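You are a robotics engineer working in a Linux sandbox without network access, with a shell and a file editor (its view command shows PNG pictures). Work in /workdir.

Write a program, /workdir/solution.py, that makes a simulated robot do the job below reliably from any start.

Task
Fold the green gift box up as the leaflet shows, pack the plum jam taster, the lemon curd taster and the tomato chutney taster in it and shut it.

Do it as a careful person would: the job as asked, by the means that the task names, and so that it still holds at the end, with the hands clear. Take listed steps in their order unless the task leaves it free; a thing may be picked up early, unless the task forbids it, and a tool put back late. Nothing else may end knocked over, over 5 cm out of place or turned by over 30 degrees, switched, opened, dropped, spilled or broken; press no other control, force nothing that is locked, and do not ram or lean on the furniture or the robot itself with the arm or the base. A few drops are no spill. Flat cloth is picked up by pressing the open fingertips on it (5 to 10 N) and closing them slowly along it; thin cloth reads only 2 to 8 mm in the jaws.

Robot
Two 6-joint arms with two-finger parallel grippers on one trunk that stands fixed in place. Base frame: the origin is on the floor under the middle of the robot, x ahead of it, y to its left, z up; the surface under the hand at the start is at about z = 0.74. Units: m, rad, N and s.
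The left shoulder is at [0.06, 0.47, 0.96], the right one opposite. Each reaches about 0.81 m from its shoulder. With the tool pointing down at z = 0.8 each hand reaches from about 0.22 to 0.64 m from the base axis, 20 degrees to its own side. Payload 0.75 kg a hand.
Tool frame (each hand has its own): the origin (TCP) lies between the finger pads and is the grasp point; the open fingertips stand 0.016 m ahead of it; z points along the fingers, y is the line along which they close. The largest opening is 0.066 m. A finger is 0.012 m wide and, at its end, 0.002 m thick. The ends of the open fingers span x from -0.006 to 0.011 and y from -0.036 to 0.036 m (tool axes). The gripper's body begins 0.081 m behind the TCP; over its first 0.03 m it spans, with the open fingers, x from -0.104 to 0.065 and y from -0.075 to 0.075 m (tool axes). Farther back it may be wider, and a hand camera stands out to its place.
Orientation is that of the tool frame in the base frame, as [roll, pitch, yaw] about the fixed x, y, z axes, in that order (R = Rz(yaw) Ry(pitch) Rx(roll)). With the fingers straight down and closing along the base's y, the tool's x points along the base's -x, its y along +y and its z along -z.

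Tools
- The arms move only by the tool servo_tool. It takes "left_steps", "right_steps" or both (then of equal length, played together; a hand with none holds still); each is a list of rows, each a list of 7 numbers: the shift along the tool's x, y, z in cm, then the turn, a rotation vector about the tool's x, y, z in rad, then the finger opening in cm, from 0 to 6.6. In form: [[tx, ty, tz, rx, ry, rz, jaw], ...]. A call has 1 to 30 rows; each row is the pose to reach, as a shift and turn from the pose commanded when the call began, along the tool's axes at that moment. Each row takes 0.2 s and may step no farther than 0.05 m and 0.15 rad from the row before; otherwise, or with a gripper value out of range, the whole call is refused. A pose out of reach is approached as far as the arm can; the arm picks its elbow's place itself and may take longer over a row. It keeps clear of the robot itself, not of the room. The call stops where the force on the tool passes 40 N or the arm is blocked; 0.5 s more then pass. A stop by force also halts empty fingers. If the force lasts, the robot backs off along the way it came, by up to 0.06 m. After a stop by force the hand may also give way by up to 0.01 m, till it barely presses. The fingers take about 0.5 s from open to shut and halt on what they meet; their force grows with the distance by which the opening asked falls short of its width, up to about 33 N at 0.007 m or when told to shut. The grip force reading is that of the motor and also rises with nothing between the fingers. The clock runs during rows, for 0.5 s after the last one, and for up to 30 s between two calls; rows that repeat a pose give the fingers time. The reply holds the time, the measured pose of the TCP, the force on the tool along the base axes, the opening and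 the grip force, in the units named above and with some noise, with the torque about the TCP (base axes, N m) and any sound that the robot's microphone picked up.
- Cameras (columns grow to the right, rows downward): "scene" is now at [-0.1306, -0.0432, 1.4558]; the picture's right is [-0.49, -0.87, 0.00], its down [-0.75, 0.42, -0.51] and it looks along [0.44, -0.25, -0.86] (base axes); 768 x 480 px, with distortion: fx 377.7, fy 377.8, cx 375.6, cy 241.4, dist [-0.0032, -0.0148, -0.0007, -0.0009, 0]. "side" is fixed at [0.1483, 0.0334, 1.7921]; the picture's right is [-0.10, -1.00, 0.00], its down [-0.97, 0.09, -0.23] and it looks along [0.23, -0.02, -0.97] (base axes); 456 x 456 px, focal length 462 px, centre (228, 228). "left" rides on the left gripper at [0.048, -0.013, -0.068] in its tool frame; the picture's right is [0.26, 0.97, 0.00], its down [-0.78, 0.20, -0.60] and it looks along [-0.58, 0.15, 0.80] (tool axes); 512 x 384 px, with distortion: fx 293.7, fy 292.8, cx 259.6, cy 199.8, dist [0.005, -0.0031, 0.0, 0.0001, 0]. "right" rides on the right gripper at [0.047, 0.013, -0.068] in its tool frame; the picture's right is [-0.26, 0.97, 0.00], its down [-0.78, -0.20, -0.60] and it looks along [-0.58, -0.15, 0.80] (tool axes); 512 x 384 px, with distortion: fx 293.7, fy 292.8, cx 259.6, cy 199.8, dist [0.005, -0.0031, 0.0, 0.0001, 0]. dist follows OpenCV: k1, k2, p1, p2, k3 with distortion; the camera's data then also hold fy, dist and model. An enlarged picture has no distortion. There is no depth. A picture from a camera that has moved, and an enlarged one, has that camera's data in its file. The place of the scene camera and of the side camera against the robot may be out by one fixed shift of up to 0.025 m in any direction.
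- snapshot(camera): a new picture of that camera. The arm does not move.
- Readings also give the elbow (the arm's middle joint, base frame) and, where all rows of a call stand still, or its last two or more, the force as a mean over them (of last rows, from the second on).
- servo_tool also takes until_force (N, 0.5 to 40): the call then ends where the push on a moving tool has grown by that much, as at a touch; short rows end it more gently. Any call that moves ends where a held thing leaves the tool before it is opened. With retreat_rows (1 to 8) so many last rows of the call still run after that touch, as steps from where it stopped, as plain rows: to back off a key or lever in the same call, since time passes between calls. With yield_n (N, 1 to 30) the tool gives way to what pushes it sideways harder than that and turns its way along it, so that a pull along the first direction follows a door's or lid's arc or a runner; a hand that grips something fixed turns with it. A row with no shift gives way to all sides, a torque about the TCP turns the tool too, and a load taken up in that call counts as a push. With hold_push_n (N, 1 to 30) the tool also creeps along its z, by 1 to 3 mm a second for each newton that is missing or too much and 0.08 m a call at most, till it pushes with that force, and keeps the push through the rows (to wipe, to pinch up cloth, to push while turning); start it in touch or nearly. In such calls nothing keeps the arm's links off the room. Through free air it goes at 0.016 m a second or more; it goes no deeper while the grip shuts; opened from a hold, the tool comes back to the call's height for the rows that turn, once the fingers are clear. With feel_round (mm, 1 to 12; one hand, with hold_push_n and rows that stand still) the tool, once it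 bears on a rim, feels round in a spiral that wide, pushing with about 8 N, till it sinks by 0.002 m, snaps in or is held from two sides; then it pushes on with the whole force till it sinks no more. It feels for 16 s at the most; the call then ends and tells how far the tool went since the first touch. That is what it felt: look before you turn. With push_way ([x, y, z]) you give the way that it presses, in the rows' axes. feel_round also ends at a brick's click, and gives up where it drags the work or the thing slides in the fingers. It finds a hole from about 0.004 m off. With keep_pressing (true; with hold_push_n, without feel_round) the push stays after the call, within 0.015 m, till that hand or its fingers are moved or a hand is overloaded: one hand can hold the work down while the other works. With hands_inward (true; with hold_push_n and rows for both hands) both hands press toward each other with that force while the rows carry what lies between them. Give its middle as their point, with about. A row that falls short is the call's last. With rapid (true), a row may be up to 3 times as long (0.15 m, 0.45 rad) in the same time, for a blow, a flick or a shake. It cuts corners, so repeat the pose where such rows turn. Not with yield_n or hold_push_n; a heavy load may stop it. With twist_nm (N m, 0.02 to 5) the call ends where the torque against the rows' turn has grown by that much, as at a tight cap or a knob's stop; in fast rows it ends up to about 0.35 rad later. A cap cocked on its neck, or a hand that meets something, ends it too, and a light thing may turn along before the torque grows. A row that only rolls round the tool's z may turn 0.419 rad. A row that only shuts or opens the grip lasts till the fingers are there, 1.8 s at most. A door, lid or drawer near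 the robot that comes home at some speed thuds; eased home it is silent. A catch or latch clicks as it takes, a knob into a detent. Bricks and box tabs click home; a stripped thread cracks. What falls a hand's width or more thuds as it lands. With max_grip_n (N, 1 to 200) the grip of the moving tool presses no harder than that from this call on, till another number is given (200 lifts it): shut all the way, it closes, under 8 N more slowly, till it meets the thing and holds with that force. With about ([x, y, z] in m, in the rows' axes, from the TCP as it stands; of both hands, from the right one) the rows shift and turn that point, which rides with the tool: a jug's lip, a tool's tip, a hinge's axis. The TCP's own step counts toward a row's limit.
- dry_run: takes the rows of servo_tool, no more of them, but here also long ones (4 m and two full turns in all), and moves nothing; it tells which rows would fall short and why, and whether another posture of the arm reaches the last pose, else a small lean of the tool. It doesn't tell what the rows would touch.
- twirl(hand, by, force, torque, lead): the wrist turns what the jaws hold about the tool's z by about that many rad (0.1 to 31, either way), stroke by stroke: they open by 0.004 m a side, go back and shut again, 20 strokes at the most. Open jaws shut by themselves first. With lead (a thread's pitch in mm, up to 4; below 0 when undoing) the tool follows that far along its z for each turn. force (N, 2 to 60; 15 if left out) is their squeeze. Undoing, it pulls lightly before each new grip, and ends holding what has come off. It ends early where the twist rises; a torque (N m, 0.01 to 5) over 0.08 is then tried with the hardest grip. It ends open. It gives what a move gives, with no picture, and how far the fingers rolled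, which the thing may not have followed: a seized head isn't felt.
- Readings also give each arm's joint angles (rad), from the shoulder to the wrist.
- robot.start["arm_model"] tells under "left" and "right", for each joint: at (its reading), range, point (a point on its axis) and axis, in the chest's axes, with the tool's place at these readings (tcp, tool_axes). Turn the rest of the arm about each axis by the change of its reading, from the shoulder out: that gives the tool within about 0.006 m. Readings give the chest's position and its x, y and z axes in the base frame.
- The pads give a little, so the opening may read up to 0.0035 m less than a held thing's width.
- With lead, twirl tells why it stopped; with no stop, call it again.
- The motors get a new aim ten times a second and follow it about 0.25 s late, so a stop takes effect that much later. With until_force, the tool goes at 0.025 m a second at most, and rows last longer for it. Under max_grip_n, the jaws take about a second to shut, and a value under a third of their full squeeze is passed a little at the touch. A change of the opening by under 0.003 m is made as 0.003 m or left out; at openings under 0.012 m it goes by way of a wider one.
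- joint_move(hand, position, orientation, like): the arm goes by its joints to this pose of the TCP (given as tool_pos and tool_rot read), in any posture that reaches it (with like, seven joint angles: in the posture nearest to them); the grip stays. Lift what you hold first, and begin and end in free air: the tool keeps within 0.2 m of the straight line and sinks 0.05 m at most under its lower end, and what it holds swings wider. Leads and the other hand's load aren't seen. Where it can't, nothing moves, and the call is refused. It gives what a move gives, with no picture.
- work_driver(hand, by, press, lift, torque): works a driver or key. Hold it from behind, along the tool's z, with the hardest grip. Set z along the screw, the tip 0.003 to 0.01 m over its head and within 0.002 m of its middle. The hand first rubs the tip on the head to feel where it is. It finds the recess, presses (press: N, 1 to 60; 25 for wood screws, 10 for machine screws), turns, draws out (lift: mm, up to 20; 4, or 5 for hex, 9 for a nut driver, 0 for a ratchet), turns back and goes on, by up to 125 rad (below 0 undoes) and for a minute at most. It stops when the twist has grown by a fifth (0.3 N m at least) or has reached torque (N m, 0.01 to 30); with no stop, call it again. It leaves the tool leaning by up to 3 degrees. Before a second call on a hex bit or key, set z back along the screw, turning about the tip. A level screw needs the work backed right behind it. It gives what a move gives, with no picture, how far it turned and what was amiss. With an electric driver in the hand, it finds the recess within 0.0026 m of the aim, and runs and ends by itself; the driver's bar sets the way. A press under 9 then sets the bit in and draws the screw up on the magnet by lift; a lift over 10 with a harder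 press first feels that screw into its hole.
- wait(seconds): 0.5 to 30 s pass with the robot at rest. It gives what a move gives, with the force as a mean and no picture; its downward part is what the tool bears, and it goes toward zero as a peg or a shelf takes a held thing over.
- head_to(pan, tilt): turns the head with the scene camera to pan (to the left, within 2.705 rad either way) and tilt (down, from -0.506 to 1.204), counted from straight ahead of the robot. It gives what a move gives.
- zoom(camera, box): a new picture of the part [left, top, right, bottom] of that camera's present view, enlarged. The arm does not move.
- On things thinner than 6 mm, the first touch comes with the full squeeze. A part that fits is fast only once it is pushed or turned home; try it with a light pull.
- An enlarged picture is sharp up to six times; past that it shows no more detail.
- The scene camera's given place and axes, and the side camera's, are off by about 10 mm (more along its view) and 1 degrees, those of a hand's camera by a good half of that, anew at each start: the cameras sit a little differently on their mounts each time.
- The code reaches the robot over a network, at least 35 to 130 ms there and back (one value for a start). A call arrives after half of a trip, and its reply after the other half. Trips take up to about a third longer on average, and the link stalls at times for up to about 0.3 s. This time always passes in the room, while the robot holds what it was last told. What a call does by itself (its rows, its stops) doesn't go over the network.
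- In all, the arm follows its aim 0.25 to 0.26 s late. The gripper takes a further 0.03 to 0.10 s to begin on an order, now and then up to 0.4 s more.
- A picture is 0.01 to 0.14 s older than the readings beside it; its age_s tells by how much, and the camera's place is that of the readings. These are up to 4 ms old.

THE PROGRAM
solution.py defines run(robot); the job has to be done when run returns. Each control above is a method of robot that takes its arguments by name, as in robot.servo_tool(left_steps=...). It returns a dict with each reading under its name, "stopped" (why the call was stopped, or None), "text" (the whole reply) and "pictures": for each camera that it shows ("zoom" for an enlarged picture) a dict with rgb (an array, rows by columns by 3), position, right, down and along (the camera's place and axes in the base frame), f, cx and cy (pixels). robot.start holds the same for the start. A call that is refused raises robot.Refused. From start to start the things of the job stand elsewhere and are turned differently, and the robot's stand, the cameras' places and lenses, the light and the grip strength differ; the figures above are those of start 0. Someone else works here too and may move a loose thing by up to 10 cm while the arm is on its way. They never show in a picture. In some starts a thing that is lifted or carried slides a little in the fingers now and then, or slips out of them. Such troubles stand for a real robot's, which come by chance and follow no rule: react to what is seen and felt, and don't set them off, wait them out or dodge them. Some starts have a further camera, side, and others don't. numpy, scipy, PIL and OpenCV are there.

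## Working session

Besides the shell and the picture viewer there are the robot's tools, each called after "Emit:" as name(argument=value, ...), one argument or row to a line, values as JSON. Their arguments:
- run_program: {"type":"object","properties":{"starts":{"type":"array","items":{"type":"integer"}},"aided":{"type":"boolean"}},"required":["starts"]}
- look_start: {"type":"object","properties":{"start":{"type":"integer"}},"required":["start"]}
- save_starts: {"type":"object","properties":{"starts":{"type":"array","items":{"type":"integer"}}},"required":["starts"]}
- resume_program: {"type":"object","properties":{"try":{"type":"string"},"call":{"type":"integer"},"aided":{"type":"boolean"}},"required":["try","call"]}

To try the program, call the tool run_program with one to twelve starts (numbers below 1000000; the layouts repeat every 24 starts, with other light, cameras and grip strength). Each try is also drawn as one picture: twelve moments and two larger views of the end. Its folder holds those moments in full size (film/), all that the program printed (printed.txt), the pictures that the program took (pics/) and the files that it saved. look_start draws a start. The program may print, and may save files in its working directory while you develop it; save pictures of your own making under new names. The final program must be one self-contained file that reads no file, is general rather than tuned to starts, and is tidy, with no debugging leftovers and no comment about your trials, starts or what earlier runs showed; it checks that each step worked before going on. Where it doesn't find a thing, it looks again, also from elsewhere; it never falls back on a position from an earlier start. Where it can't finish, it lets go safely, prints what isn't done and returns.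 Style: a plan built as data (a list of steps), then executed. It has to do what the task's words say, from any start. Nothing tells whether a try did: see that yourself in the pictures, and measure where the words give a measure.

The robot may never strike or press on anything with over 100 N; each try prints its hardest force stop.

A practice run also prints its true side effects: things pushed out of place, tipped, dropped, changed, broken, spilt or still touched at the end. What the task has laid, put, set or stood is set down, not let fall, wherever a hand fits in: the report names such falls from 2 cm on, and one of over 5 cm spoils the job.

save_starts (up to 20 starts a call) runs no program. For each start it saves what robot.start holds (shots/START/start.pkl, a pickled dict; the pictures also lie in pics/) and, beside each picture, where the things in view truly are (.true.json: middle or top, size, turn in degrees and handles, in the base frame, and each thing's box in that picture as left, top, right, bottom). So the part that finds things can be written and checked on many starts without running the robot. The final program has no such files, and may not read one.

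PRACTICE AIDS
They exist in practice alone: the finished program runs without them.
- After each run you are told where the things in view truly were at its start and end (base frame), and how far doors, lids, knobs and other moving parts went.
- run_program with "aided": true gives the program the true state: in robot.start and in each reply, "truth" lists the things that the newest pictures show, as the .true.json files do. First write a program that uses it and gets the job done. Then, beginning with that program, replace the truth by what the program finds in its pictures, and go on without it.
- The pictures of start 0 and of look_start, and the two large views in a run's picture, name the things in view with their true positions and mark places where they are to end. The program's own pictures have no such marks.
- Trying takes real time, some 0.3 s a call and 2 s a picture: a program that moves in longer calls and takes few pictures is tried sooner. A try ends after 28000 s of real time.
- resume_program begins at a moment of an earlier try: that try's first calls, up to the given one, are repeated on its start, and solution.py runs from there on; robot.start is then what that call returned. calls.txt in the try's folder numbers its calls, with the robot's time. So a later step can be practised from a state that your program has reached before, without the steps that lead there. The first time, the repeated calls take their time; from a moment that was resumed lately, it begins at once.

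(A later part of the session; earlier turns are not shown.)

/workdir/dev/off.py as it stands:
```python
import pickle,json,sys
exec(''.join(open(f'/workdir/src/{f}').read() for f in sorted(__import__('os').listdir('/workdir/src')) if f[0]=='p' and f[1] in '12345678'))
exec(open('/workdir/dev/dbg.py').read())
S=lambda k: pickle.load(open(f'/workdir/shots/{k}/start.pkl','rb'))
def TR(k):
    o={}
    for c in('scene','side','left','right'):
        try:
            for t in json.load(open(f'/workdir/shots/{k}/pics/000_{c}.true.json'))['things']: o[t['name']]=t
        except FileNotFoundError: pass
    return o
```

```bash
cd /workdir && ls && ls src dev && wc -l src/*.py dev/dbg.py dev/geo.py && cat dev/build.sh && cat src/p1_base.py
```

```text
dev
pics
runs
shots
solution.py
src
start0
dev:
008_start0.pkl
008_start23.pkl
build.sh
dbg.py
dbg_old.py
e1.py
e10.py
e11.py
e12.py
e13.py
e14.py
e15.py
e16.py
e17.py
e18.py
e19.py
e2.py
e20.py
e21.py
e22.py
e23.py
e24.py
e25.py
e26.py
e27.py
e28.py
e29.py
e3.py
e30.py
e31.py
e32.py
e33.py
e34.py
e4.py
e5.py
e6.py
e7.py
e8.py
e9.py
geo.py
kin0.py
lib0.py
mont.py
off.py
t1.py
t10.py
t11.py
t12.py
t13.py
t14.py
t15.py
t16.py
t17.py
t18.py
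t2.py
t3.py
t4.py
t5.py
t6.py
t7.py
t8.py
t9.py
util.py
vis0.py

src:
p1_base.py
p2_vision.py
p3_box.py
p4_rig.py
p5_find.py
p6_moves.py
  236 src/p1_base.py
  112 src/p2_vision.py
  141 src/p3_box.py
  176 src/p4_rig.py
   33 src/p5_find.py
   97 src/p6_moves.py
  198 dev/dbg.py
   89 dev/geo.py
 1082 total
#!/bin/bash
cd /workdir; cat src/p[1-8]*.py dev/dbg.py dev/$1 > solution.py; python3 -c "import solution"
import itertools

import cv2
import numpy as np
from scipy.ndimage import map_coordinates
from scipy.optimize import least_squares
from scipy.spatial.transform import Rotation

inv = np.linalg.inv
norm = np.linalg.norm
HANDS = ("left", "right")
TABLE = 740.0


class Failed(Exception):
    """A step could not be done."""


# ---------------------------------------------------------------- geometry (mm)

def sind(a):
    return np.sin(np.radians(a))


def cosd(a):
    return np.cos(np.radians(a))


def unit(v):
    v = np.asarray(v, float)
    return v / norm(v)


def spin(vector):
    """Rotation matrix of a rotation vector."""
    return cv2.Rodrigues(np.asarray(vector, float))[0]


def rotvec(R):
    return Rotation.from_matrix(R).as_rotvec()


def pose(R=np.eye(3), p=(0, 0, 0)):
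    T = np.eye(4)
    T[:3, :3], T[:3, 3] = R, p
    return T


def twist(x):
    return pose(spin(x[3:]), x[:3])


def flat_pose(x, y, yaw):
    """Pose on the table; yaw in degrees."""
    return pose(spin([0, 0, np.radians(yaw)]), (x, y, TABLE))


def yaw_of(T):
    return np.degrees(np.arctan2(T[1, 0], T[0, 0]))


def hinged(point, axis, degrees):
    """The motion that turns about a line."""
    R = spin(np.asarray(axis, float) * np.radians(degrees))
    return pose(R, point - R @ point)


def carry(T, points):
    return np.asarray(points, float) @ T[:3, :3].T + T[:3, 3]


def blend(A, B, t):
    return pose(A[:3, :3] @ spin(t * rotvec(A[:3, :3].T @ B[:3, :3])), (1 - t) * A[:3, 3] + t * B[:3, 3])


def apart(A, B):
    return norm(A[:3, 3] - B[:3, 3]), norm(rotvec(A[:3, :3].T @ B[:3, :3]))


def solve_robust(residual, start, prior, scale, rounds=3):
    """Gauss-Newton with Cauchy weights; prior is the spread of each unknown about zero."""
    x = np.array(start, float)
    for _ in range(rounds):
        r = residual(x)
        J = np.array([(residual(x + e * prior * 1e-3) - r) / 1e-3 for e in np.eye(len(x))]).T
        w = 1 / (1 + (r / scale) ** 2) / scale ** 2
        H = J.T @ (J * w[:, None]) + np.eye(len(x))
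        x -= prior * np.linalg.solve(H, J.T @ (w * r) + x / prior)
    return x, prior * np.sqrt(np.diag(inv(H)))


# ---------------------------------------------------------------- the arms

TIP = np.array([3.3, 0.0, 16.0])
JOINTS = [0, 1, 3, 4, 5, 6]
PARKED = np.array([-0.1, -0.35, 1.9, 0.0, 1.55, -0.1])
STIFFNESS = np.array([50.0, 265.0, 227.0, 20.0, 45.0, 10.0])


class Arm:
    """Kinematics of one arm, with its calibration and a model of its soft, sticky joints."""

    def __init__(self, name, start):
        model = start["arm_model"][name]
        chest = np.array(start["chest position"])
        self.name = name
        self.zero = np.array(model["at"])[JOINTS]
        self.limits = np.array(model["range"])[JOINTS]
        self.points = 1000 * (np.array(model["point"])[JOINTS] + chest)
        self.axes = np.array([unit(a) for a in np.array(model["axis"])[JOINTS]])
        self.home = pose(spin(rotvec(np.array(model["tool_axes"]).T)), 1000 * (model["tcp"] + chest))
        self.offset = np.zeros(6)
        self.droop = np.zeros(6)
        self.mount = np.eye(4)
        self.learnt = np.zeros((2, 6))
        self.read(start)
        self.jaw = self.width
        self.resume()

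    def chain(self, q):
        T, axes, points = np.eye(4), [], []
        for axis, point, angle in zip(self.axes, self.points, q - self.zero):
            axes.append(T[:3, :3] @ axis)
            points.append(T[:3, :3] @ point + T[:3, 3])
            R = spin(axis * angle)
            T = T @ pose(R, point - R @ point)
        return T @ self.home, np.array(axes), np.array(points)

    def weight(self, q):
        """Torque of the arm's own weight on each joint (N m)."""
        T, axes, p = self.chain(q)
        centres = np.array([p[0], 0.3 * p[1] + 0.7 * p[2], (p[2] + p[3]) / 2, (p[3] + p[4]) / 2,
                            (p[4] + p[5]) / 2, carry(T, (-14, 0, -100))])
        force = 9.81e-3 * np.array([0, 0.79, 0.32, 0.41, 0.115, 0.7])
        lever = np.cumsum((centres * force[:, None])[::-1], 0)[::-1] - p * np.cumsum(force[::-1])[::-1, None]
        return lever[:, 0] * axes[:, 1] - lever[:, 1] * axes[:, 0]

    def inverse(self, T, q):
        """Joint angles near q that give the nominal pose T, or None."""
        q = np.array(q, float)
        for _ in range(60):
            F, axes, points = self.chain(q)
            error = np.r_[(T[:3, 3] - F[:3, 3]) / 300, rotvec(T[:3, :3] @ F[:3, :3].T)]
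            if np.abs(error).max() < 2e-5:
                return q
            J = np.vstack([np.cross(axes, F[:3, 3] - points).T / 300, axes.T])
            step = np.linalg.solve(J.T @ J + 1e-5 * np.eye(6), J.T @ error)
            q += step * min(1, 0.3 / np.abs(step).max())
        return None

    def bend(self, q):
        return self.offset + self.droop * self.weight(q)

    def true_pose(self, q):
        return self.chain(q + self.bend(q))[0]

    def reach(self, T, near):
        """Joint readings at which the tool truly is at T, or None."""
        q = self.inverse(T, near + self.offset)
        if q is None:
            return None
        q = q - self.bend(q - self.offset)
        inside = np.all(q > self.limits[:, 0] + 0.02) and np.all(q < self.limits[:, 1] - 0.02)
        return q if inside else None

    def postures(self, T):
        """Both sets of joint angles, wrist flipped or not, that give the pose T."""
        wrist = carry(T, (0, 0, -200)) - self.points[0]
        for roll, turn in itertools.product((0.0, -1.2, 1.2), (0.0, -2.0, 2.0)):
            seed = np.array([self.zero[0], 0.4, 1.0, roll, 1.0, turn])
            now = self.chain(seed)[2][4] - self.points[0]
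            seed[0] += np.arctan2(wrist[1], wrist[0]) - np.arctan2(now[1], now[0])
            q = self.inverse(T, seed)
            if q is not None and 0 < q[2] < np.pi:
                flipped = q * (1, 1, 1, 1, -1, 1) + (0, 0, 0, np.pi, 0, np.pi)
                return [(angles + np.pi) % (2 * np.pi) - np.pi for angles in (q, flipped)]
        return []

    def posture(self, path):
        """Joint readings at the path's first pose from which all of it is easiest, or None."""
        best = (-np.inf, None)
        for q in self.postures(path[0]):
            track = [self.reach(path[0], q)]
            for A, B in zip(path, path[1:]):
                for t in np.linspace(0, 1, 2 + int(apart(A, B)[1] / 0.08))[1:]:
                    track.append(None if track[-1] is None else self.reach(blend(A, B, t), track[-1]))
            if track[-1] is not None:
                room = min((track - self.limits[:, 0]).min(), (self.limits[:, 1] - track).min(), 0.3)
                score = room - 0.01 * np.abs(track[0] - self.q).sum()
                best = max(best, (score, track[0]), key=lambda option: option[0])
        return best[1]

    def read(self, reply):
        key = self.name + "_"
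        self.read_pose = pose(Rotation.from_euler("xyz", reply[key + "tool_rot"]).as_matrix(),
                              1000 * np.array(reply[key + "tool_pos"]))
        self.q = np.array(reply[key + "joint angles"])[JOINTS]
        F, axes, points = self.chain(self.q)
        J = np.vstack([np.cross(axes, F[:3, 3] - points).T / 0.3, axes.T / 1e-3, np.eye(6) / 5e-4])
        error = np.r_[(self.read_pose[:3, 3] - F[:3, 3]) / 0.3,
                      rotvec(self.read_pose[:3, :3] @ F[:3, :3].T) / 1e-3, np.zeros(6)]
        self.q = self.q + np.linalg.lstsq(J, error, rcond=None)[0]
        self.pose = self.true_pose(self.q)
        self.width = 1000 * reply[key + "width"]
        self.force = np.array(reply.get(key + "mean force", reply[key + "force"]))

    def resume(self, commanded=None):
        """Take the present place as the one that is wanted."""
        self.commanded = self.read_pose if commanded is None else commanded
        self.want, self.goal = self.q.copy(), self.pose
        self.slip, self.push = np.zeros(6), np.zeros(3)
        self.aim = self.inverse(self.commanded, self.q)

    def lead(self, q, slip, push):
        """How far the joints' aims must lie beyond q to get there and to press with push (N)."""
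        T, axes, points = self.chain(q)
        pressing = np.cross(axes, carry(T, TIP) - points) @ push / 1000
        weight = self.weight(q)
        sag = -np.array([0, 2.7, 3.1, 8, 8, 0]) * 1e-3 * weight
        load = np.abs(weight - pressing)
        friction = 1e-3 * (np.array([4.5, 1.0, 1.0, 3.0, 2.0, 4.5]) + np.array([1.5, 1.6, 2.3, 3, 3, 0]) * load)
        learnt = self.learnt[0] * (1 - slip) / 2 + self.learnt[1] * (1 + slip) / 2
        return sag + friction * slip + learnt + pressing / STIFFNESS

    def stiffness(self):
        """Force on the fingertips for each mm that they give way."""
        T, axes, points = self.chain(self.q)
        levers = np.cross(axes, carry(T, TIP) - points)
        return 1000 * inv(levers.T @ (levers / STIFFNESS[:, None]))

    def learn(self, before):
        """Refine the friction model from a move through free air."""
        moved = (np.abs(self.slip) > 0.95) & ((self.q - before) * self.slip > -1e-3)
        for j in np.flatnonzero(moved):
            side = int(self.slip[j] > 0)
            self.learnt[side, j] = np.clip(self.learnt[side, j] + 0.7 * (self.want[j] - self.q[j]), -0.012, 0.012)
```

```bash
cd /workdir && cat src/p4_rig.py src/p6_moves.py
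```

```text
# ---------------------------------------------------------------- moving and looking

def hand_pose(tip, pointing, closing, finger=0.0):
    """Tool pose with the fingertips' middle at tip; with finger, the point that far along closing is at tip."""
    z = unit(pointing)
    y = unit(closing - z * np.dot(closing, z))
    R = np.c_[np.cross(y, z), y, z]
    return pose(R, tip - R @ (TIP + (0, finger, 0)))


def tip_of(T, finger=0.0):
    return carry(T, TIP + (0, finger, 0))


class Rig:
    """The robot with calibrated arms; poses are true poses in the base frame."""

    def __init__(self, robot):
        self.robot = robot
        self.arms = {name: Arm(name, robot.start) for name in HANDS}
        self.scene = View(robot.start["pictures"]["scene"])
        self.scene_error = np.eye(4)
        self.reply = robot.start

    def note(self, reply):
        self.reply = reply
        for arm in self.arms.values():
            arm.read(reply)
        return reply

    def look(self, hand):
        arm = self.arms[hand]
        view = View(self.robot.snapshot(camera=hand)["pictures"][hand])
        view.q, view.width, view.read_pose = arm.q, arm.width, arm.read_pose
        view.pose = arm.pose @ arm.mount
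        return view

    def look_around(self):
        self.scene = View(self.robot.snapshot(camera="scene")["pictures"]["scene"])
        self.scene.pose = self.scene.given @ self.scene_error
        return self.scene

    def look_at(self, points):
        """An enlarged picture of the scene camera that holds these points."""
        height, width = self.scene.rgb.shape[:2]
        pixels = self.scene.project(points)
        low, high = pixels.min(0), pixels.max(0)
        half = max((high - low)[0] / width, (high - low)[1] / height, 1 / 6) * np.array([width, height]) / 2
        half = np.minimum(half, (width / 2, height / 2))
        middle = np.clip((low + high) / 2, half, (width, height) - half)
        box = [float(c) for c in (*(middle - half), *(middle + half))]
        view = View(self.robot.zoom(camera="scene", box=box)["pictures"]["zoom"])
        view.pose = view.given @ self.scene_error
        return view

    def turn_head(self, point):
        offset = np.asarray(point) - (-120, 0, 1460)
        self.note(self.robot.head_to(pan=float(np.arctan2(offset[1], offset[0])),
                                     tilt=float(min(1.2, np.arctan2(-offset[2], norm(offset[:2]))))))
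        return self.look_around()

    def swing(self, hand, q):
        """Go to these joint angles by the joints."""
        arm = self.arms[hand]
        T = arm.chain(q)[0]
        self.note(self.robot.joint_move(
            hand=hand, position=list(T[:3, 3] / 1000), like=list(np.insert(q, 2, 0.0)),
            orientation=list(Rotation.from_matrix(T[:3, :3]).as_euler("xyz"))))
        arm.resume(None if self.reply["stopped"] else T)

    def park(self, hand, wrist=None):
        """Draw the arm back and up; there the wrist is free to turn."""
        q = self.arms[hand].q
        if np.abs(q[:3] - PARKED[:3]).max() > 0.1:
            self.swing(hand, np.r_[PARKED[:3], q[3:]])
        if wrist is not None:
            self.swing(hand, np.r_[PARKED[:3], wrist])

    def travel(self, hand, path):
        """Go through free air to the first of these poses, in the posture that suits them all."""
        arm = self.arms[hand]
        q = arm.posture(path)
        if q is None:
            raise Failed(f"the {hand} hand can't reach {np.round(tip_of(path[-1]))}")
        if np.abs(q - arm.q).max() > 0.7:
            self.park(hand, q[3:])
        self.swing(hand, q)

    def rows_to(self, hand, last, target, count):
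        """Rows of (pose, joint angles, opening, push) from the last one to an Aim; None if a joint would jump."""
        T0, q, jaw, push = last
        rows = []
        for t in np.arange(1, count + 1) / count:
            T = blend(T0, target.pose, t)
            before, q = q, self.arms[hand].reach(T, q)
            if q is None or np.abs(q - before).max() > 0.3:
                return None
            rows.append((T, q, jaw if target.jaw is None else jaw + t * (target.jaw - jaw), push + t * (target.push - push)))
        return rows

    def plan_rows(self, paths, pace):
        """Cut the hands' paths into rows, more of them where a wrist has to turn fast."""
        rows = {hand: [(arm.goal, arm.want, arm.jaw, arm.push)] for hand, arm in self.arms.items() if hand in paths}
        for aims in zip(*paths.values()):
            gaps = [(*apart(rows[hand][-1][0], aim.pose), norm(aim.push - rows[hand][-1][3])) for hand, aim in zip(paths, aims)]
            count = int(np.ceil(max(max(d / pace, a / min(0.1, pace / 100), f / 4, 0.01) for d, a, f in gaps) - 1e-6))
            for finer in (1, 2, 4, 8):
                more = [self.rows_to(hand, rows[hand][-1], aim, finer * count) for hand, aim in zip(paths, aims)]
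                if all(more):
                    break
            else:
                raise Failed(f"a hand can't get to {np.round(tip_of(aims[more.index(None)].pose))}")
            for hand, new in zip(paths, more):
                rows[hand] += new
        return {hand: own[1:] for hand, own in rows.items()}

    def move(self, paths, pace=30.0, free=False, ease=0.001, **options):
        """Play the hands' paths (lists of Aim) together; pace is in mm a row."""
        rows = self.plan_rows(paths, pace)
        for first in range(0, len(next(iter(rows.values()))), 30):
            steps, before = {}, {}
            for hand in paths:
                arm = self.arms[hand]
                before[hand], origin, steps[hand + "_steps"] = arm.q, inv(arm.commanded), []
                for arm.goal, q, arm.jaw, arm.push in rows[hand][first:first + 30]:
                    arm.slip = np.clip(arm.slip + (q - arm.want) / ease, -1, 1)
                    arm.want, arm.aim = q, q + arm.lead(q, arm.slip, arm.push)
                    arm.commanded = arm.chain(arm.aim)[0]
                    step = origin @ arm.commanded
                    steps[hand + "_steps"].append([*(step[:3, 3] / 10), *rotvec(step[:3, :3]), arm.jaw / 10])
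            self.note(self.robot.servo_tool(**steps, **options))
            if self.reply["stopped"]:
                for hand in paths:
                    self.arms[hand].resume()
                raise Failed(f"a move was stopped: {self.reply['stopped']}")
            for hand in paths if free else ():
                self.arms[hand].learn(before[hand])

    def miss(self, hand):
        arm = self.arms[hand]
        return tip_of(arm.pose) - tip_of(arm.goal)

    def settle(self, hands, tolerance=1.0, tries=3):
        """Correct free hands till they are where they were sent."""
        for _ in range(tries):
            off = [hand for hand in hands if norm(self.miss(hand)) > tolerance]
            if not off:
                return
            for hand in off:
                arm = self.arms[hand]
                error = arm.want - arm.q
                arm.slip = np.where(np.abs(error) > 0.001, np.sign(error), 0.8 * arm.slip)
            self.move({hand: [Aim(self.arms[hand].goal)] for hand in off}, free=True)

    def follow(self, paths, pace, limit, ways=1, tolerance=2.0):
        """Play paths against a load: where a hand trails, it adds up to limit (N) till it has caught up."""
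        loads = {hand: np.zeros(3) for hand in paths}
        for aims in zip(*paths.values()):
            for _ in range(4):
                self.move({hand: [Aim(aim.pose, aim.jaw, aim.push + loads[hand])]
                           for hand, aim in zip(paths, aims)}, pace)
                misses = {hand: ways * self.miss(hand) for hand in paths}
                for hand, miss in misses.items():
                    load = loads[hand] - 0.8 * self.arms[hand].stiffness() @ miss
                    loads[hand] = load * min(1, limit / norm(load))
                if max(map(norm, misses.values())) < tolerance:
                    break


class Aim:
    """A pose to reach, with the opening (mm) and the force to press with (N, base axes)."""

    def __init__(self, pose, jaw=None, push=(0, 0, 0)):
        self.pose, self.jaw, self.push = pose, jaw, np.array(push, float)


# ---------------------------------------------------------------- hand paths, in the box's frame

U, V, UP = np.eye(3)


def toward(tilt, azimuth):
    """A direction that leans by tilt from straight down."""
    return np.array([sind(tilt) * cosd(azimuth), sind(tilt) * sind(azimuth), -cosd(tilt)])


def fingertip(tip, pointing, closing, jaw, finger=0, push=(0, 0, 0)):
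    """Aim for the middle of the fingertips, or with finger +1 or -1 for the tip on that side of closing."""
    return Aim(hand_pose(np.asarray(tip, float), pointing, np.asarray(closing, float), finger * jaw / 2), jaw, push)


def drawn_back(aim, back, up=0):
    return Aim(pose(p=(0, 0, up)) @ aim.pose @ pose(p=(0, 0, -back)), aim.jaw)


def mirrored(aim, side):
    """An aim made for the left side, on the given side."""
    M = np.diag([1.0, side, 1, 1])
    return Aim(M @ aim.pose @ M, aim.jaw, aim.push * (1, side, 1))


def fork(angle, depth, slant, lean, jaw=66, push=(0, 0, 0)):
    """From the left, one finger behind the back wall and the other before it."""
    F = frame("back", {"back": angle})
    pointing = np.array([-cosd(lean) * sind(slant), -cosd(lean) * cosd(slant), sind(lean)])
    tip = carry(F, (102, 90 - depth, 0 if jaw else CARD / 2))
    tip[2] = max(tip[2], 2.6)
    return fingertip(tip, F[:3, :3] @ pointing, -F[:3, 2], jaw, 1, push)


def astride(F, point, pointing, inside, outside):
    """The fingertips that far inside and outside of a panel's middle plane, with the hand's camera on top."""
    pointing, normal = F[:3, :3] @ pointing, F[:3, 2]
    middle = carry(F, (*point, CARD / 2)) + normal * (inside - outside) / 2
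    return fingertip(middle, pointing, normal * -np.sign(np.cross(normal, pointing)[2]), inside + outside)


def at_ear(wall, angle, along, inside, outside):
    """The left hand at the crease between a wall and its left ear."""
    end, radius, slant, lean = (1, 48, 19, 5) if wall == "back" else (-1, 42, 58, 0)
    pointing = -V * cosd(slant) - end * U * sind(slant) - UP * sind(lean)
    return astride(frame(wall, {wall: angle}), (end * (56.5 + radius), 90 + along), pointing, inside, outside)


def at_front_wall(angle, jaw):
    """The left hand astride the front wall."""
    return astride(frame("front", {"front": angle}), (-98, 25), U * cosd(15) - V * sind(15), jaw / 2, jaw / 2)


def on_side_wall(outer, rolled, inset, tilt, lean, jaw=None, gap=0, force=0):
    """The left hand's upper finger on the left inner wall; with no jaw given, the other backs the outer wall."""
    F = frame("left inner", {"left outer": outer, "left top": rolled / 2, "left inner": rolled / 2})
    ray = lambda angle: V * cosd(angle) + UP * sind(angle)
    tip = carry(F, (5, 226.7, 0)) - inset * ray(max(outer + rolled, 114 - tilt)) + gap * V
    tip = tip + 2 * ray(-tilt) * (outer + rolled < 170)
    tip[2] = max(tip[2], 4.5)
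    return fingertip(tip, U * sind(lean) - ray(90 - tilt) * cosd(lean), ray(-tilt),
                     (95 - tip[1]) / cosd(tilt) if jaw is None else jaw, -1, force * F[:3, 2])


class Edge:
    """A panel's free edge, worked by the outer finger of a hand that stands over it."""

    def __init__(self, hinge, outward, radius, roll):
        self.hinge, self.outward = np.array([*hinge, CARD / 2]), np.asarray(outward, float)
        self.radius, self.roll = radius, roll

    def ray(self, angle):
        return self.outward * cosd(angle) + UP * sind(angle)

    def finger(self, tip, tilt, jaw, push):
        return fingertip(tip, -self.ray(90 - tilt), self.roll * self.outward, jaw, self.roll, push)

    def at_rim(self, angle, gap=0, clear=0, squeeze=0, down=0):
        """The fingertip against the rim, level with the panel's underside."""
        tip = self.hinge + (self.radius + gap) * self.ray(angle) + (clear - CARD / 2) * self.ray(angle + 90)
        return self.finger(tip, 8, 66, -squeeze * self.ray(angle) - down * UP)

    def behind(self, angle, gap=0, force=0):
        """The fingertip a little way under the rim, or behind the panel once that is steep."""
        tilt, jaw = np.interp(angle, (70, 150), (15, 20)), np.interp(angle, (70, 150), (66, 40))
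        rim = self.hinge + self.radius * self.ray(angle) - CARD / 2 * self.ray(angle + 90)
        tip = rim - 8 * self.ray(max(angle, 84 - tilt)) + gap * self.outward
        tip[2] = max(tip[2], 2.5)
        return self.finger(tip, tilt, jaw, force * self.ray(angle + 90))


def pressing(place, side, tilt, azimuth, jaw, height=0, force=0):
    """Both fingertips side by side on the flat card, the hand leaning to its own side."""
    pointing = toward(tilt, -side * azimuth)
    return fingertip((*place, CARD + 5 * sind(tilt) + height), pointing, np.cross(UP, pointing), jaw, push=-force * UP)
```

```bash
cd /workdir && cat dev/dbg.py && cat dev/e34.py
```

```text
import pickle
np.set_printoptions(linewidth=200, suppress=True, precision=1)
def short(n): return ''.join(w[0] for w in n.split()[3:])
def truth_box(reply):
    b=[t for t in reply['truth'] if t['name']=='green gift box'][0]
    return flat_pose(b['centre'][0]*1000,b['centre'][1]*1000,b['yaw']+90),b
def truth_angles(reply,keys=None):
    o={short(t['name']):round(t['now'],1) for t in reply.get('truth',[]) if 'now' in t}
    return ' '.join(f'{k}={v}' for k,v in sorted(o.items()) if (keys is None and abs(v)>=0.5) or (keys and k in keys))
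PARK={'left':np.array([-0.1,-0.35,1.9,0,1.55,-0.1]),'right':np.array([-0.1,-0.35,1.9,0,1.55,-0.1])}
class Exp:
    def __init__(s,robot,cal=True):
        s.rig=Rig(robot); s.robot=robot; s.B=truth_box(robot.start)[0]; s.log=[]
    def calibrate(s):
        rig=s.rig
        rig.turn_head(carry(s.B,(30,0,0)))
        views={h:[] for h in HANDS}
        for h in HANDS: rig.swing(h,PARK[h])
        for h,sg in(('left',1),('right',-1)):
            arm=rig.arms[h]
            for tip,tilt,az,roll,jaw in [((-90,60,150),0,0,0,66),((-60,90,110),30,-90,40,66),((-60,110,110),40,-90,-30,66),((20,110,130),20,-120,80,66),((-90,40,120),15,-90,-30,40)]:
                T=s.B@hand_pose(np.array(tip)*(1,sg,1),toward(tilt,az*sg),np.array([0,1.,0]))@pose(spin([0,0,np.radians(roll*sg)]))
                rig.move({h:[Aim(T,jaw)]},pace=38,free=True)
                views[h].append(rig.look(h))
            rig.swing(h,PARK[h])
            arm.mount=fit_mount(views[h])
            for v in views[h]:
                _,v.rim=fit_blank(v,inv(v.read_pose@arm.mount)@s.B)
        B,res=calibrate(list(rig.arms.values()),views,s.B)
        print('cal',res,[len(v.rim[0]) for h in HANDS for v in views[h]],(inv(s.B)@B)[:3,3],yaw_of(B)-yaw_of(s.B))
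        s.B=B
        for a in rig.arms.values(): a.read(rig.reply); a.goal=a.true_pose(a.want)
        v=rig.look_at(carry(B,BLANK_RIM[0])); T,_=fit_blank(v,inv(v.pose)@B); rig.scene_error=inv(v.given)@B@inv(T)
        rig.scene.pose=rig.scene.given@rig.scene_error
        pickle.dump(dict(B=B,se=rig.scene_error,arms={h:(a.offset,a.droop,a.mount,a.learnt) for h,a in rig.arms.items()}),open('cal.pkl','wb'))
    def aim(s,tip,z,y,jaw=None,finger=0,push=(0,0,0)):
        return Aim(s.B@hand_pose(np.array(tip,float),z,np.array(y,float),finger),jaw,s.B[:3,:3]@np.array(push,float))
    def go(s,left=None,right=None,settle=False,**kw):
        P={h:(v if isinstance(v,list) else [v]) for h,v in(('left',left),('right',right)) if v is not None}
        s.rig.move(P,free=settle,**kw)
        if settle: s.rig.settle(list(P))
    def show(s,tag,hands='l',finger=0,keys=None):
        out=tag
        for h in HANDS:
            a=s.rig.arms[h]
            if h[0] in hands:
                out+=f" {h[0]} goal{np.round(tip_of(inv(s.B)@a.goal,finger)).astype(int)} at{tip_of(inv(s.B)@a.pose,finger)} F{np.round(s.B[:3,:3].T@a.force).astype(int)}"
                s.log.append(dict(tag=tag,h=h,q=a.q,aim=a.aim,want=a.want,slip=a.slip,push=a.push,F=a.force,M=s.rig.reply[h+'_ft_torque']))
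        T,b=truth_box(s.rig.reply)
        print(out,'| box',np.round(carry(inv(s.B),np.array(b['centre'])*1000)).astype(int),round(yaw_of(T)-yaw_of(s.B)),b['tilt'],truth_angles(s.rig.reply,keys))
    def look(s,at=(0,0,30),w=130):
        return s.rig.look_at(carry(s.B,np.array(at)+np.array([[0,w,0],[0,-w,0]])))
class Counted:
    def __init__(s,robot,n=0): s.__dict__.update(robot=robot,n=n)
    def __getattr__(s,k):
        v=getattr(s.robot,k)
        if k in('start','Refused'): return v
        def f(**kw):
            s.n+=1
            return v(**kw)
        return f
import sys, io
class _P(pickle.Pickler):
    def persistent_id(s,o):
        if isinstance(o,Counted): return ('robot',)
        if isinstance(o,type) and globals().get(o.__name__) is o: return ('cls',o.__name__)
        return None
def save(obj,robot,tag=''):
    with open(f'ck{robot.n}.pkl','wb') as f: _P(f).dump(obj)
    print('CK',robot.n,tag)
def load(run,n,robot):
    c=Counted(robot,n)
    class U(pickle.Unpickler):
        def persistent_load(s,p): return c if p[0]=='robot' else globals()[p[1]]
    return U(open(f'/workdir/runs/{run}/ck{n}.pkl','rb')).load(),c
def relocate(d,guess=None,quiet=False):
    rig=d.rig; B=d.B if guess is None else guess
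    view=rig.look_at(carry(B,BLANK_RIM[0])*1.0)
    points,along,outward=BLANK_RIM
    x=np.zeros(3); C=inv(view.pose)
    at_=lambda x: C@B@twist([x[0],x[1],0,0,0,x[2]])
    for reach in(30,20,12,8,5,3,3):
        M=at_(x); at,normal=view.normals(carry(M,points),along@M[:3,:3].T,outward@M[:3,:3].T)
        found,score=find_edges(view.green,at,normal,reach,card_to_wood); g=score>1
        res=lambda x: np.sum((view.pixels(carry(at_(x),points[g]))-found[g])*normal[g],1)
        x,_=solve_robust(res,x,np.array([15,15,0.05]),max(0.7,reach/3))
    d.B=B@twist([x[0],x[1],0,0,0,x[2]])
    T=truth_box(rig.reply)[0]
    if not quiet: print('box',d.B[:2,3],round(yaw_of(d.B),1),'truth',T[:2,3],round(yaw_of(T)),'n',int(np.sum(np.abs(res(x))<1.2)))
def away(d,*hands):
    for h in hands or HANDS: d.rig.swing(h,PARK[h])
def turn2(d,to,P=16,u=-5):
    def A(B,sg,z,f=0):
        tilt=10 if sg>0 else 28
        return Aim(B@hand_pose(np.array([u,sg*135,z]),toward(tilt,-90*sg),np.array([sg*1.,0,0])),50,(0,0,-f))
    both=lambda L,**k: d.go(left=[A(B,1,z,f) for B,z,f in L],right=[A(B,-1,z,f) for B,z,f in L],**k)
    B=d.B
    for h,sg in(('left',1),('right',-1)): d.rig.travel(h,[A(B,sg,130).pose,A(B,sg,4).pose,A(to,sg,4).pose,A(to,sg,130).pose])
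    both([(B,12,0)],settle=True)
    both([(B,4,0),(B,4,P)],pace=6)
    d.rig.follow({h:[A(blend(B,to,t),SG[h],4,P) for t in(.25,.5,.75,1)] for h in HANDS},6,14,np.array([1,1,0]))
    both([(to,4,0),(to,15,0),(to,130,0)],pace=20)
def true_box(d):
    d.B=truth_box(d.rig.reply)[0]; print('box',d.B[:2,3],yaw_of(d.B))
def lift(d,hand,dz=120):
    T=d.rig.arms[hand].goal
    d.go(**{hand:[Aim(T),Aim(pose(p=(0,0,12))@T),Aim(pose(p=(0,0,dz))@T@pose(p=(0,0,-20)))]},pace=20)
def placed(B,a): return Aim(B@a.pose,a.jaw,B[:3,:3]@a.push)
def play(d,hand,aims,**k): d.go(**{hand:[placed(d.B,a) for a in aims]},**k)
def goto(d,hand,*aims): d.rig.travel(hand,[d.B@a.pose for a in aims])
def dwell(d,t=8): d.rig.note(d.robot.wait(seconds=t))
def hook(d,hand,E,top,F=5,sh=lambda t:None):
    goto(d,hand,E.at_rim(0,5,120),E.at_rim(0),E.at_rim(top))
    play(d,hand,[E.at_rim(0,5,8)],settle=True)
    play(d,hand,[E.at_rim(0,5,0.3)],pace=3); sh('land')
    play(d,hand,[E.at_rim(0,0,0.6),E.at_rim(0,0,0.3,0,3),E.at_rim(0,0,0.3,F,3)],pace=2,ease=0.004); sh('seat')
    play(d,hand,[E.at_rim(a,squeeze=F) for a in (6,12,20,30,40,50) if a<top]+[E.at_rim(top,squeeze=F)],pace=5,ease=0.005); sh('up')
def press(d,hand,place,tilt,az,jaw,P=24):
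    A=lambda h,f=0: pressing(place,1 if hand=='left' else -1,tilt,az,jaw,h,f)
    goto(d,hand,drawn_back(A(0),20,120),A(0)); play(d,hand,[A(10)],settle=True); play(d,hand,[A(0),A(0,P)],pace=4)
NAMES={'fw':'front','bw':'back','l':'lid','tf':'flap'}
for _s in('left','right'): NAMES.update({_s[0]+'fe':_s+' front ear',_s[0]+'be':_s+' back ear',_s[0]+'ow':_s+' outer',_s[0]+'wt':_s+' top',_s[0]+'iw':_s+' inner',_s[0]+'lw':_s+' wing'})
def angles_now(d): return {NAMES[short(t['name'])]:t['now'] for t in d.rig.reply.get('truth',[]) if 'now' in t}
def tb(d): d.B=truth_box(d.rig.reply)[0]
def grip(d,hand): return f"w{d.rig.arms[hand].width:.1f} g{d.rig.reply[hand+'_gripper_force']:.0f}"
SG={'left':1,'right':-1}
def sided(hand,L): return [mirrored(a,SG[hand]) for a in L]
def firm(d,hand,aims,pace=7,limit=6,**k): d.rig.follow({hand:[placed(d.B,a) for a in aims]},pace,limit,**k)
_show=Exp.show
def note(d,hand,tag,K=None,finger=0):
    a=d.rig.arms[hand]; T,b=truth_box(d.rig.reply); R=d.B[:3,:3].T
    print(tag,f"w{a.width:.0f}",np.round(tip_of(inv(d.B)@a.goal,finger)).astype(int),'miss',R@d.rig.miss(hand),'push',R@a.push,'box',np.round(carry(inv(d.B),np.array(b['centre'])*1000)).astype(int),round(yaw_of(T)-yaw_of(d.B)),b['tilt'],truth_angles(d.rig.reply,K))
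def ear(d,hand,wall,hold=False):
    K=(wall[0]+'w',hand[0]+wall[0]+'e','l',hand[0]+'lw')
    a=48 if wall=='back' else 77
    A=lambda *L: sided(hand,[at_ear(wall,a+s[0],*s[1:]) for s in L])
    n=lambda t: note(d,hand,t,K)
    first=A((0,66,54,12),(0,36,54,12)); bend=A((0,32,76,-10),(0,24,89,-23),(0,10,97,-31),(0,-10,97,-31))
    again=A((0,58,97,-31),(2,58,24,16)); over=A((2,20,24,16),(3,2,28,14),(5,-19,26,10),(8,-19,13,1.5)); out=A((8,-19,44,8),(4,62,44,12))
    up=A((16,-19,10,1.5),(24,-19,10,1.5)) if hold else []
    top=drawn_back(first[0],10,110)
    goto(d,hand,top,*first,*bend,*again,*over,*up,*out); play(d,hand,first[:1],settle=True); play(d,hand,first[1:],pace=10)
    firm(d,hand,bend); dwell(d,2)
    play(d,hand,again,pace=15,settle=True)
    firm(d,hand,over+up); n('over')
    if hold: return
    dwell(d); play(d,hand,out+[drawn_back(out[-1],10,110)],pace=12); n('out')
def sideK(hand): return tuple(hand[0]+k for k in('ow','wt','iw','be','fe'))+('fw','bw')
def side1(d,hand,lean=0):
    s=SG[hand]; n=lambda t: note(d,hand,t,sideK(hand))
    E=Edge((5,s*165.1),s*V,61.6,-1)
    hook(d,hand,E,58); n('hooked'); dwell(d,3)
    play(d,hand,[E.at_rim(50),E.at_rim(35,10),E.at_rim(24,18),drawn_back(E.at_rim(24,18),0,80)],pace=10); n('off')
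    A=lambda *L: sided(hand,[on_side_wall(*s[:4],lean,*s[4:]) for s in L])
    first=A((0,20,14,42,0,24),(0,20,14,42,0)); up=A((15,24,16,45,0),(35,28,16,45,10),(55,34,16,45,35),(75,45,18,45,55),(80,52,18,45,58))
    goto(d,hand,drawn_back(first[0],20,70),*first,*up); play(d,hand,first[:1],settle=True); play(d,hand,first[1:],pace=6)
    firm(d,hand,up); dwell(d); n('dwelt')
    back=A((60,36,18,45,40),(45,22,18,45,30,12))
    play(d,hand,back+[drawn_back(back[-1],20,60)],pace=10); n('out')
def carry_box(d,to,fw=76):
    A=lambda j: at_front_wall(fw,j); B=d.B
    d.rig.travel('left',[B@drawn_back(A(36),0,110).pose,B@A(36).pose,to@A(0).pose,to@drawn_back(A(36),0,110).pose])
    play(d,'left',[drawn_back(A(36),35)],settle=True); play(d,'left',[A(36)],settle=True); play(d,'left',[A(0),A(0)]); note(d,'left','grip',('fw',))
    d.rig.follow({'left':[placed(to,A(0))]},8,4); d.B=to; note(d,'left','carried',('fw',))
    play(d,'left',[A(36),A(36),drawn_back(A(36),35),drawn_back(A(36),35,80)],pace=15); note(d,'left','off',('fw',))
def side2(d,hand,lean=33,each=True):
    n=lambda t: note(d,hand,t,sideK(hand))
    A=lambda *L: sided(hand,[on_side_wall(*s[:4],lean,*s[4:]) for s in L])
    first=A((45,22,18,45,30,14)); up=A((55,34,16,45,35),(75,45,18,45,55),(84,62,18,45,58),(88,80,20,35),(90,100,20,25),(90,125,20,12),(90,150,20,4),(90,170,18,0),(90,180,18,0))
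    goto(d,hand,drawn_back(first[0],20,60),*first,*up); play(d,hand,first,settle=True); save(d,d.robot,'at side')
    for a in up:
        firm(d,hand,[a],limit=8); n('up '+str(d.rig.reply.get('sound','')))
    print(d.rig.reply['text'][-300:]); d.look((0,SG[hand]*60,40),130)
def hold_back(d,P=8,top=91):
    A=lambda a: Aim(at_ear('back',a,-19,10,1.5).pose,11.5,-P*UP); K=('bw','lbe','l','llw','fw')
    play(d,'left',[A(72)]); lift(d,'right'); note(d,'left','alone',K)
    firm(d,'left',[A(82),A(top)],ways=np.array([1,1,0])); note(d,'left','held',K)
def back_wall(d,to):
    K=('bw','l','llw','lbe'); n=lambda t: note(d,'left',t,K)
    E=Edge((85,90),V,51.5,1)
    under=[fork(0,-58,0,-33,60),fork(0,-7,0,-33,60)]
    up=[fork(*s) for s in[(10,-7,4,-35,20),(25,-7,12,-31,5),(45,-7,17,-15,5),(60,-7,17,0,5),(72,-7,17,8,6),(76,20,17,6,8),(85,20,17,4,8)]]
    over=[fork(a,20,17,l,0,(-H,0,-P)) for a,l,H,P in[(85,4,5,18),(97,5,3.5,18),(108,5,2,16),(120,6,0.5,14),(131,6,-1,13)]]
    hook(d,'left',E,42)
    play(d,'left',[E.at_rim(38),E.at_rim(25,8),E.at_rim(12,14)],pace=8); n('off')
    goto(d,'left',drawn_back(fork(0,-66,0,-33,60),0,60),*under,*up,*over)
    play(d,'left',[drawn_back(fork(0,-66,0,-33,60),0,12),drawn_back(fork(0,-64,0,-33,60),0,2)],settle=True)
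    play(d,'left',under,pace=6); n('in')
    for a in up: firm(d,'left',[a]); n('up')
    play(d,'left',[fork(85,20,17,4,0,(-4,0,0))]*4+over[:1]); n('grip'); save(d,d.robot,'grip')
    lift(d,'right'); d.rig.park('right'); n('alone')
    for a in over[1:]: firm(d,'left',[a],ways=np.array([1,1,0]),limit=5); n('over')
    dwell(d); n('dwelt'); d.look((0,40,50),170)
    play(d,'left',[fork(110,20,17,5,0,(0,0,-8)),fork(90,20,17,4,0,(0,0,-4)),fork(80,20,17,3,0)],pace=8); n('back'); save(d,d.robot,'stands')
    d.rig.follow({'left':[placed(to,fork(80,20,17,3,0))]},8,4); d.B=to; n('carried')
    play(d,'left',[fork(72,20,17,0,30)]*2+[fork(72,-70,18,0,30),drawn_back(fork(72,-70,18,0,30),0,90)],pace=12); n('off')
def run(robot):
    d,robot=load('045_start0',56,robot); tb(d)
    back_wall(d,flat_pose(372,222,0)); save(d,robot,'B'); true_box(d)
```

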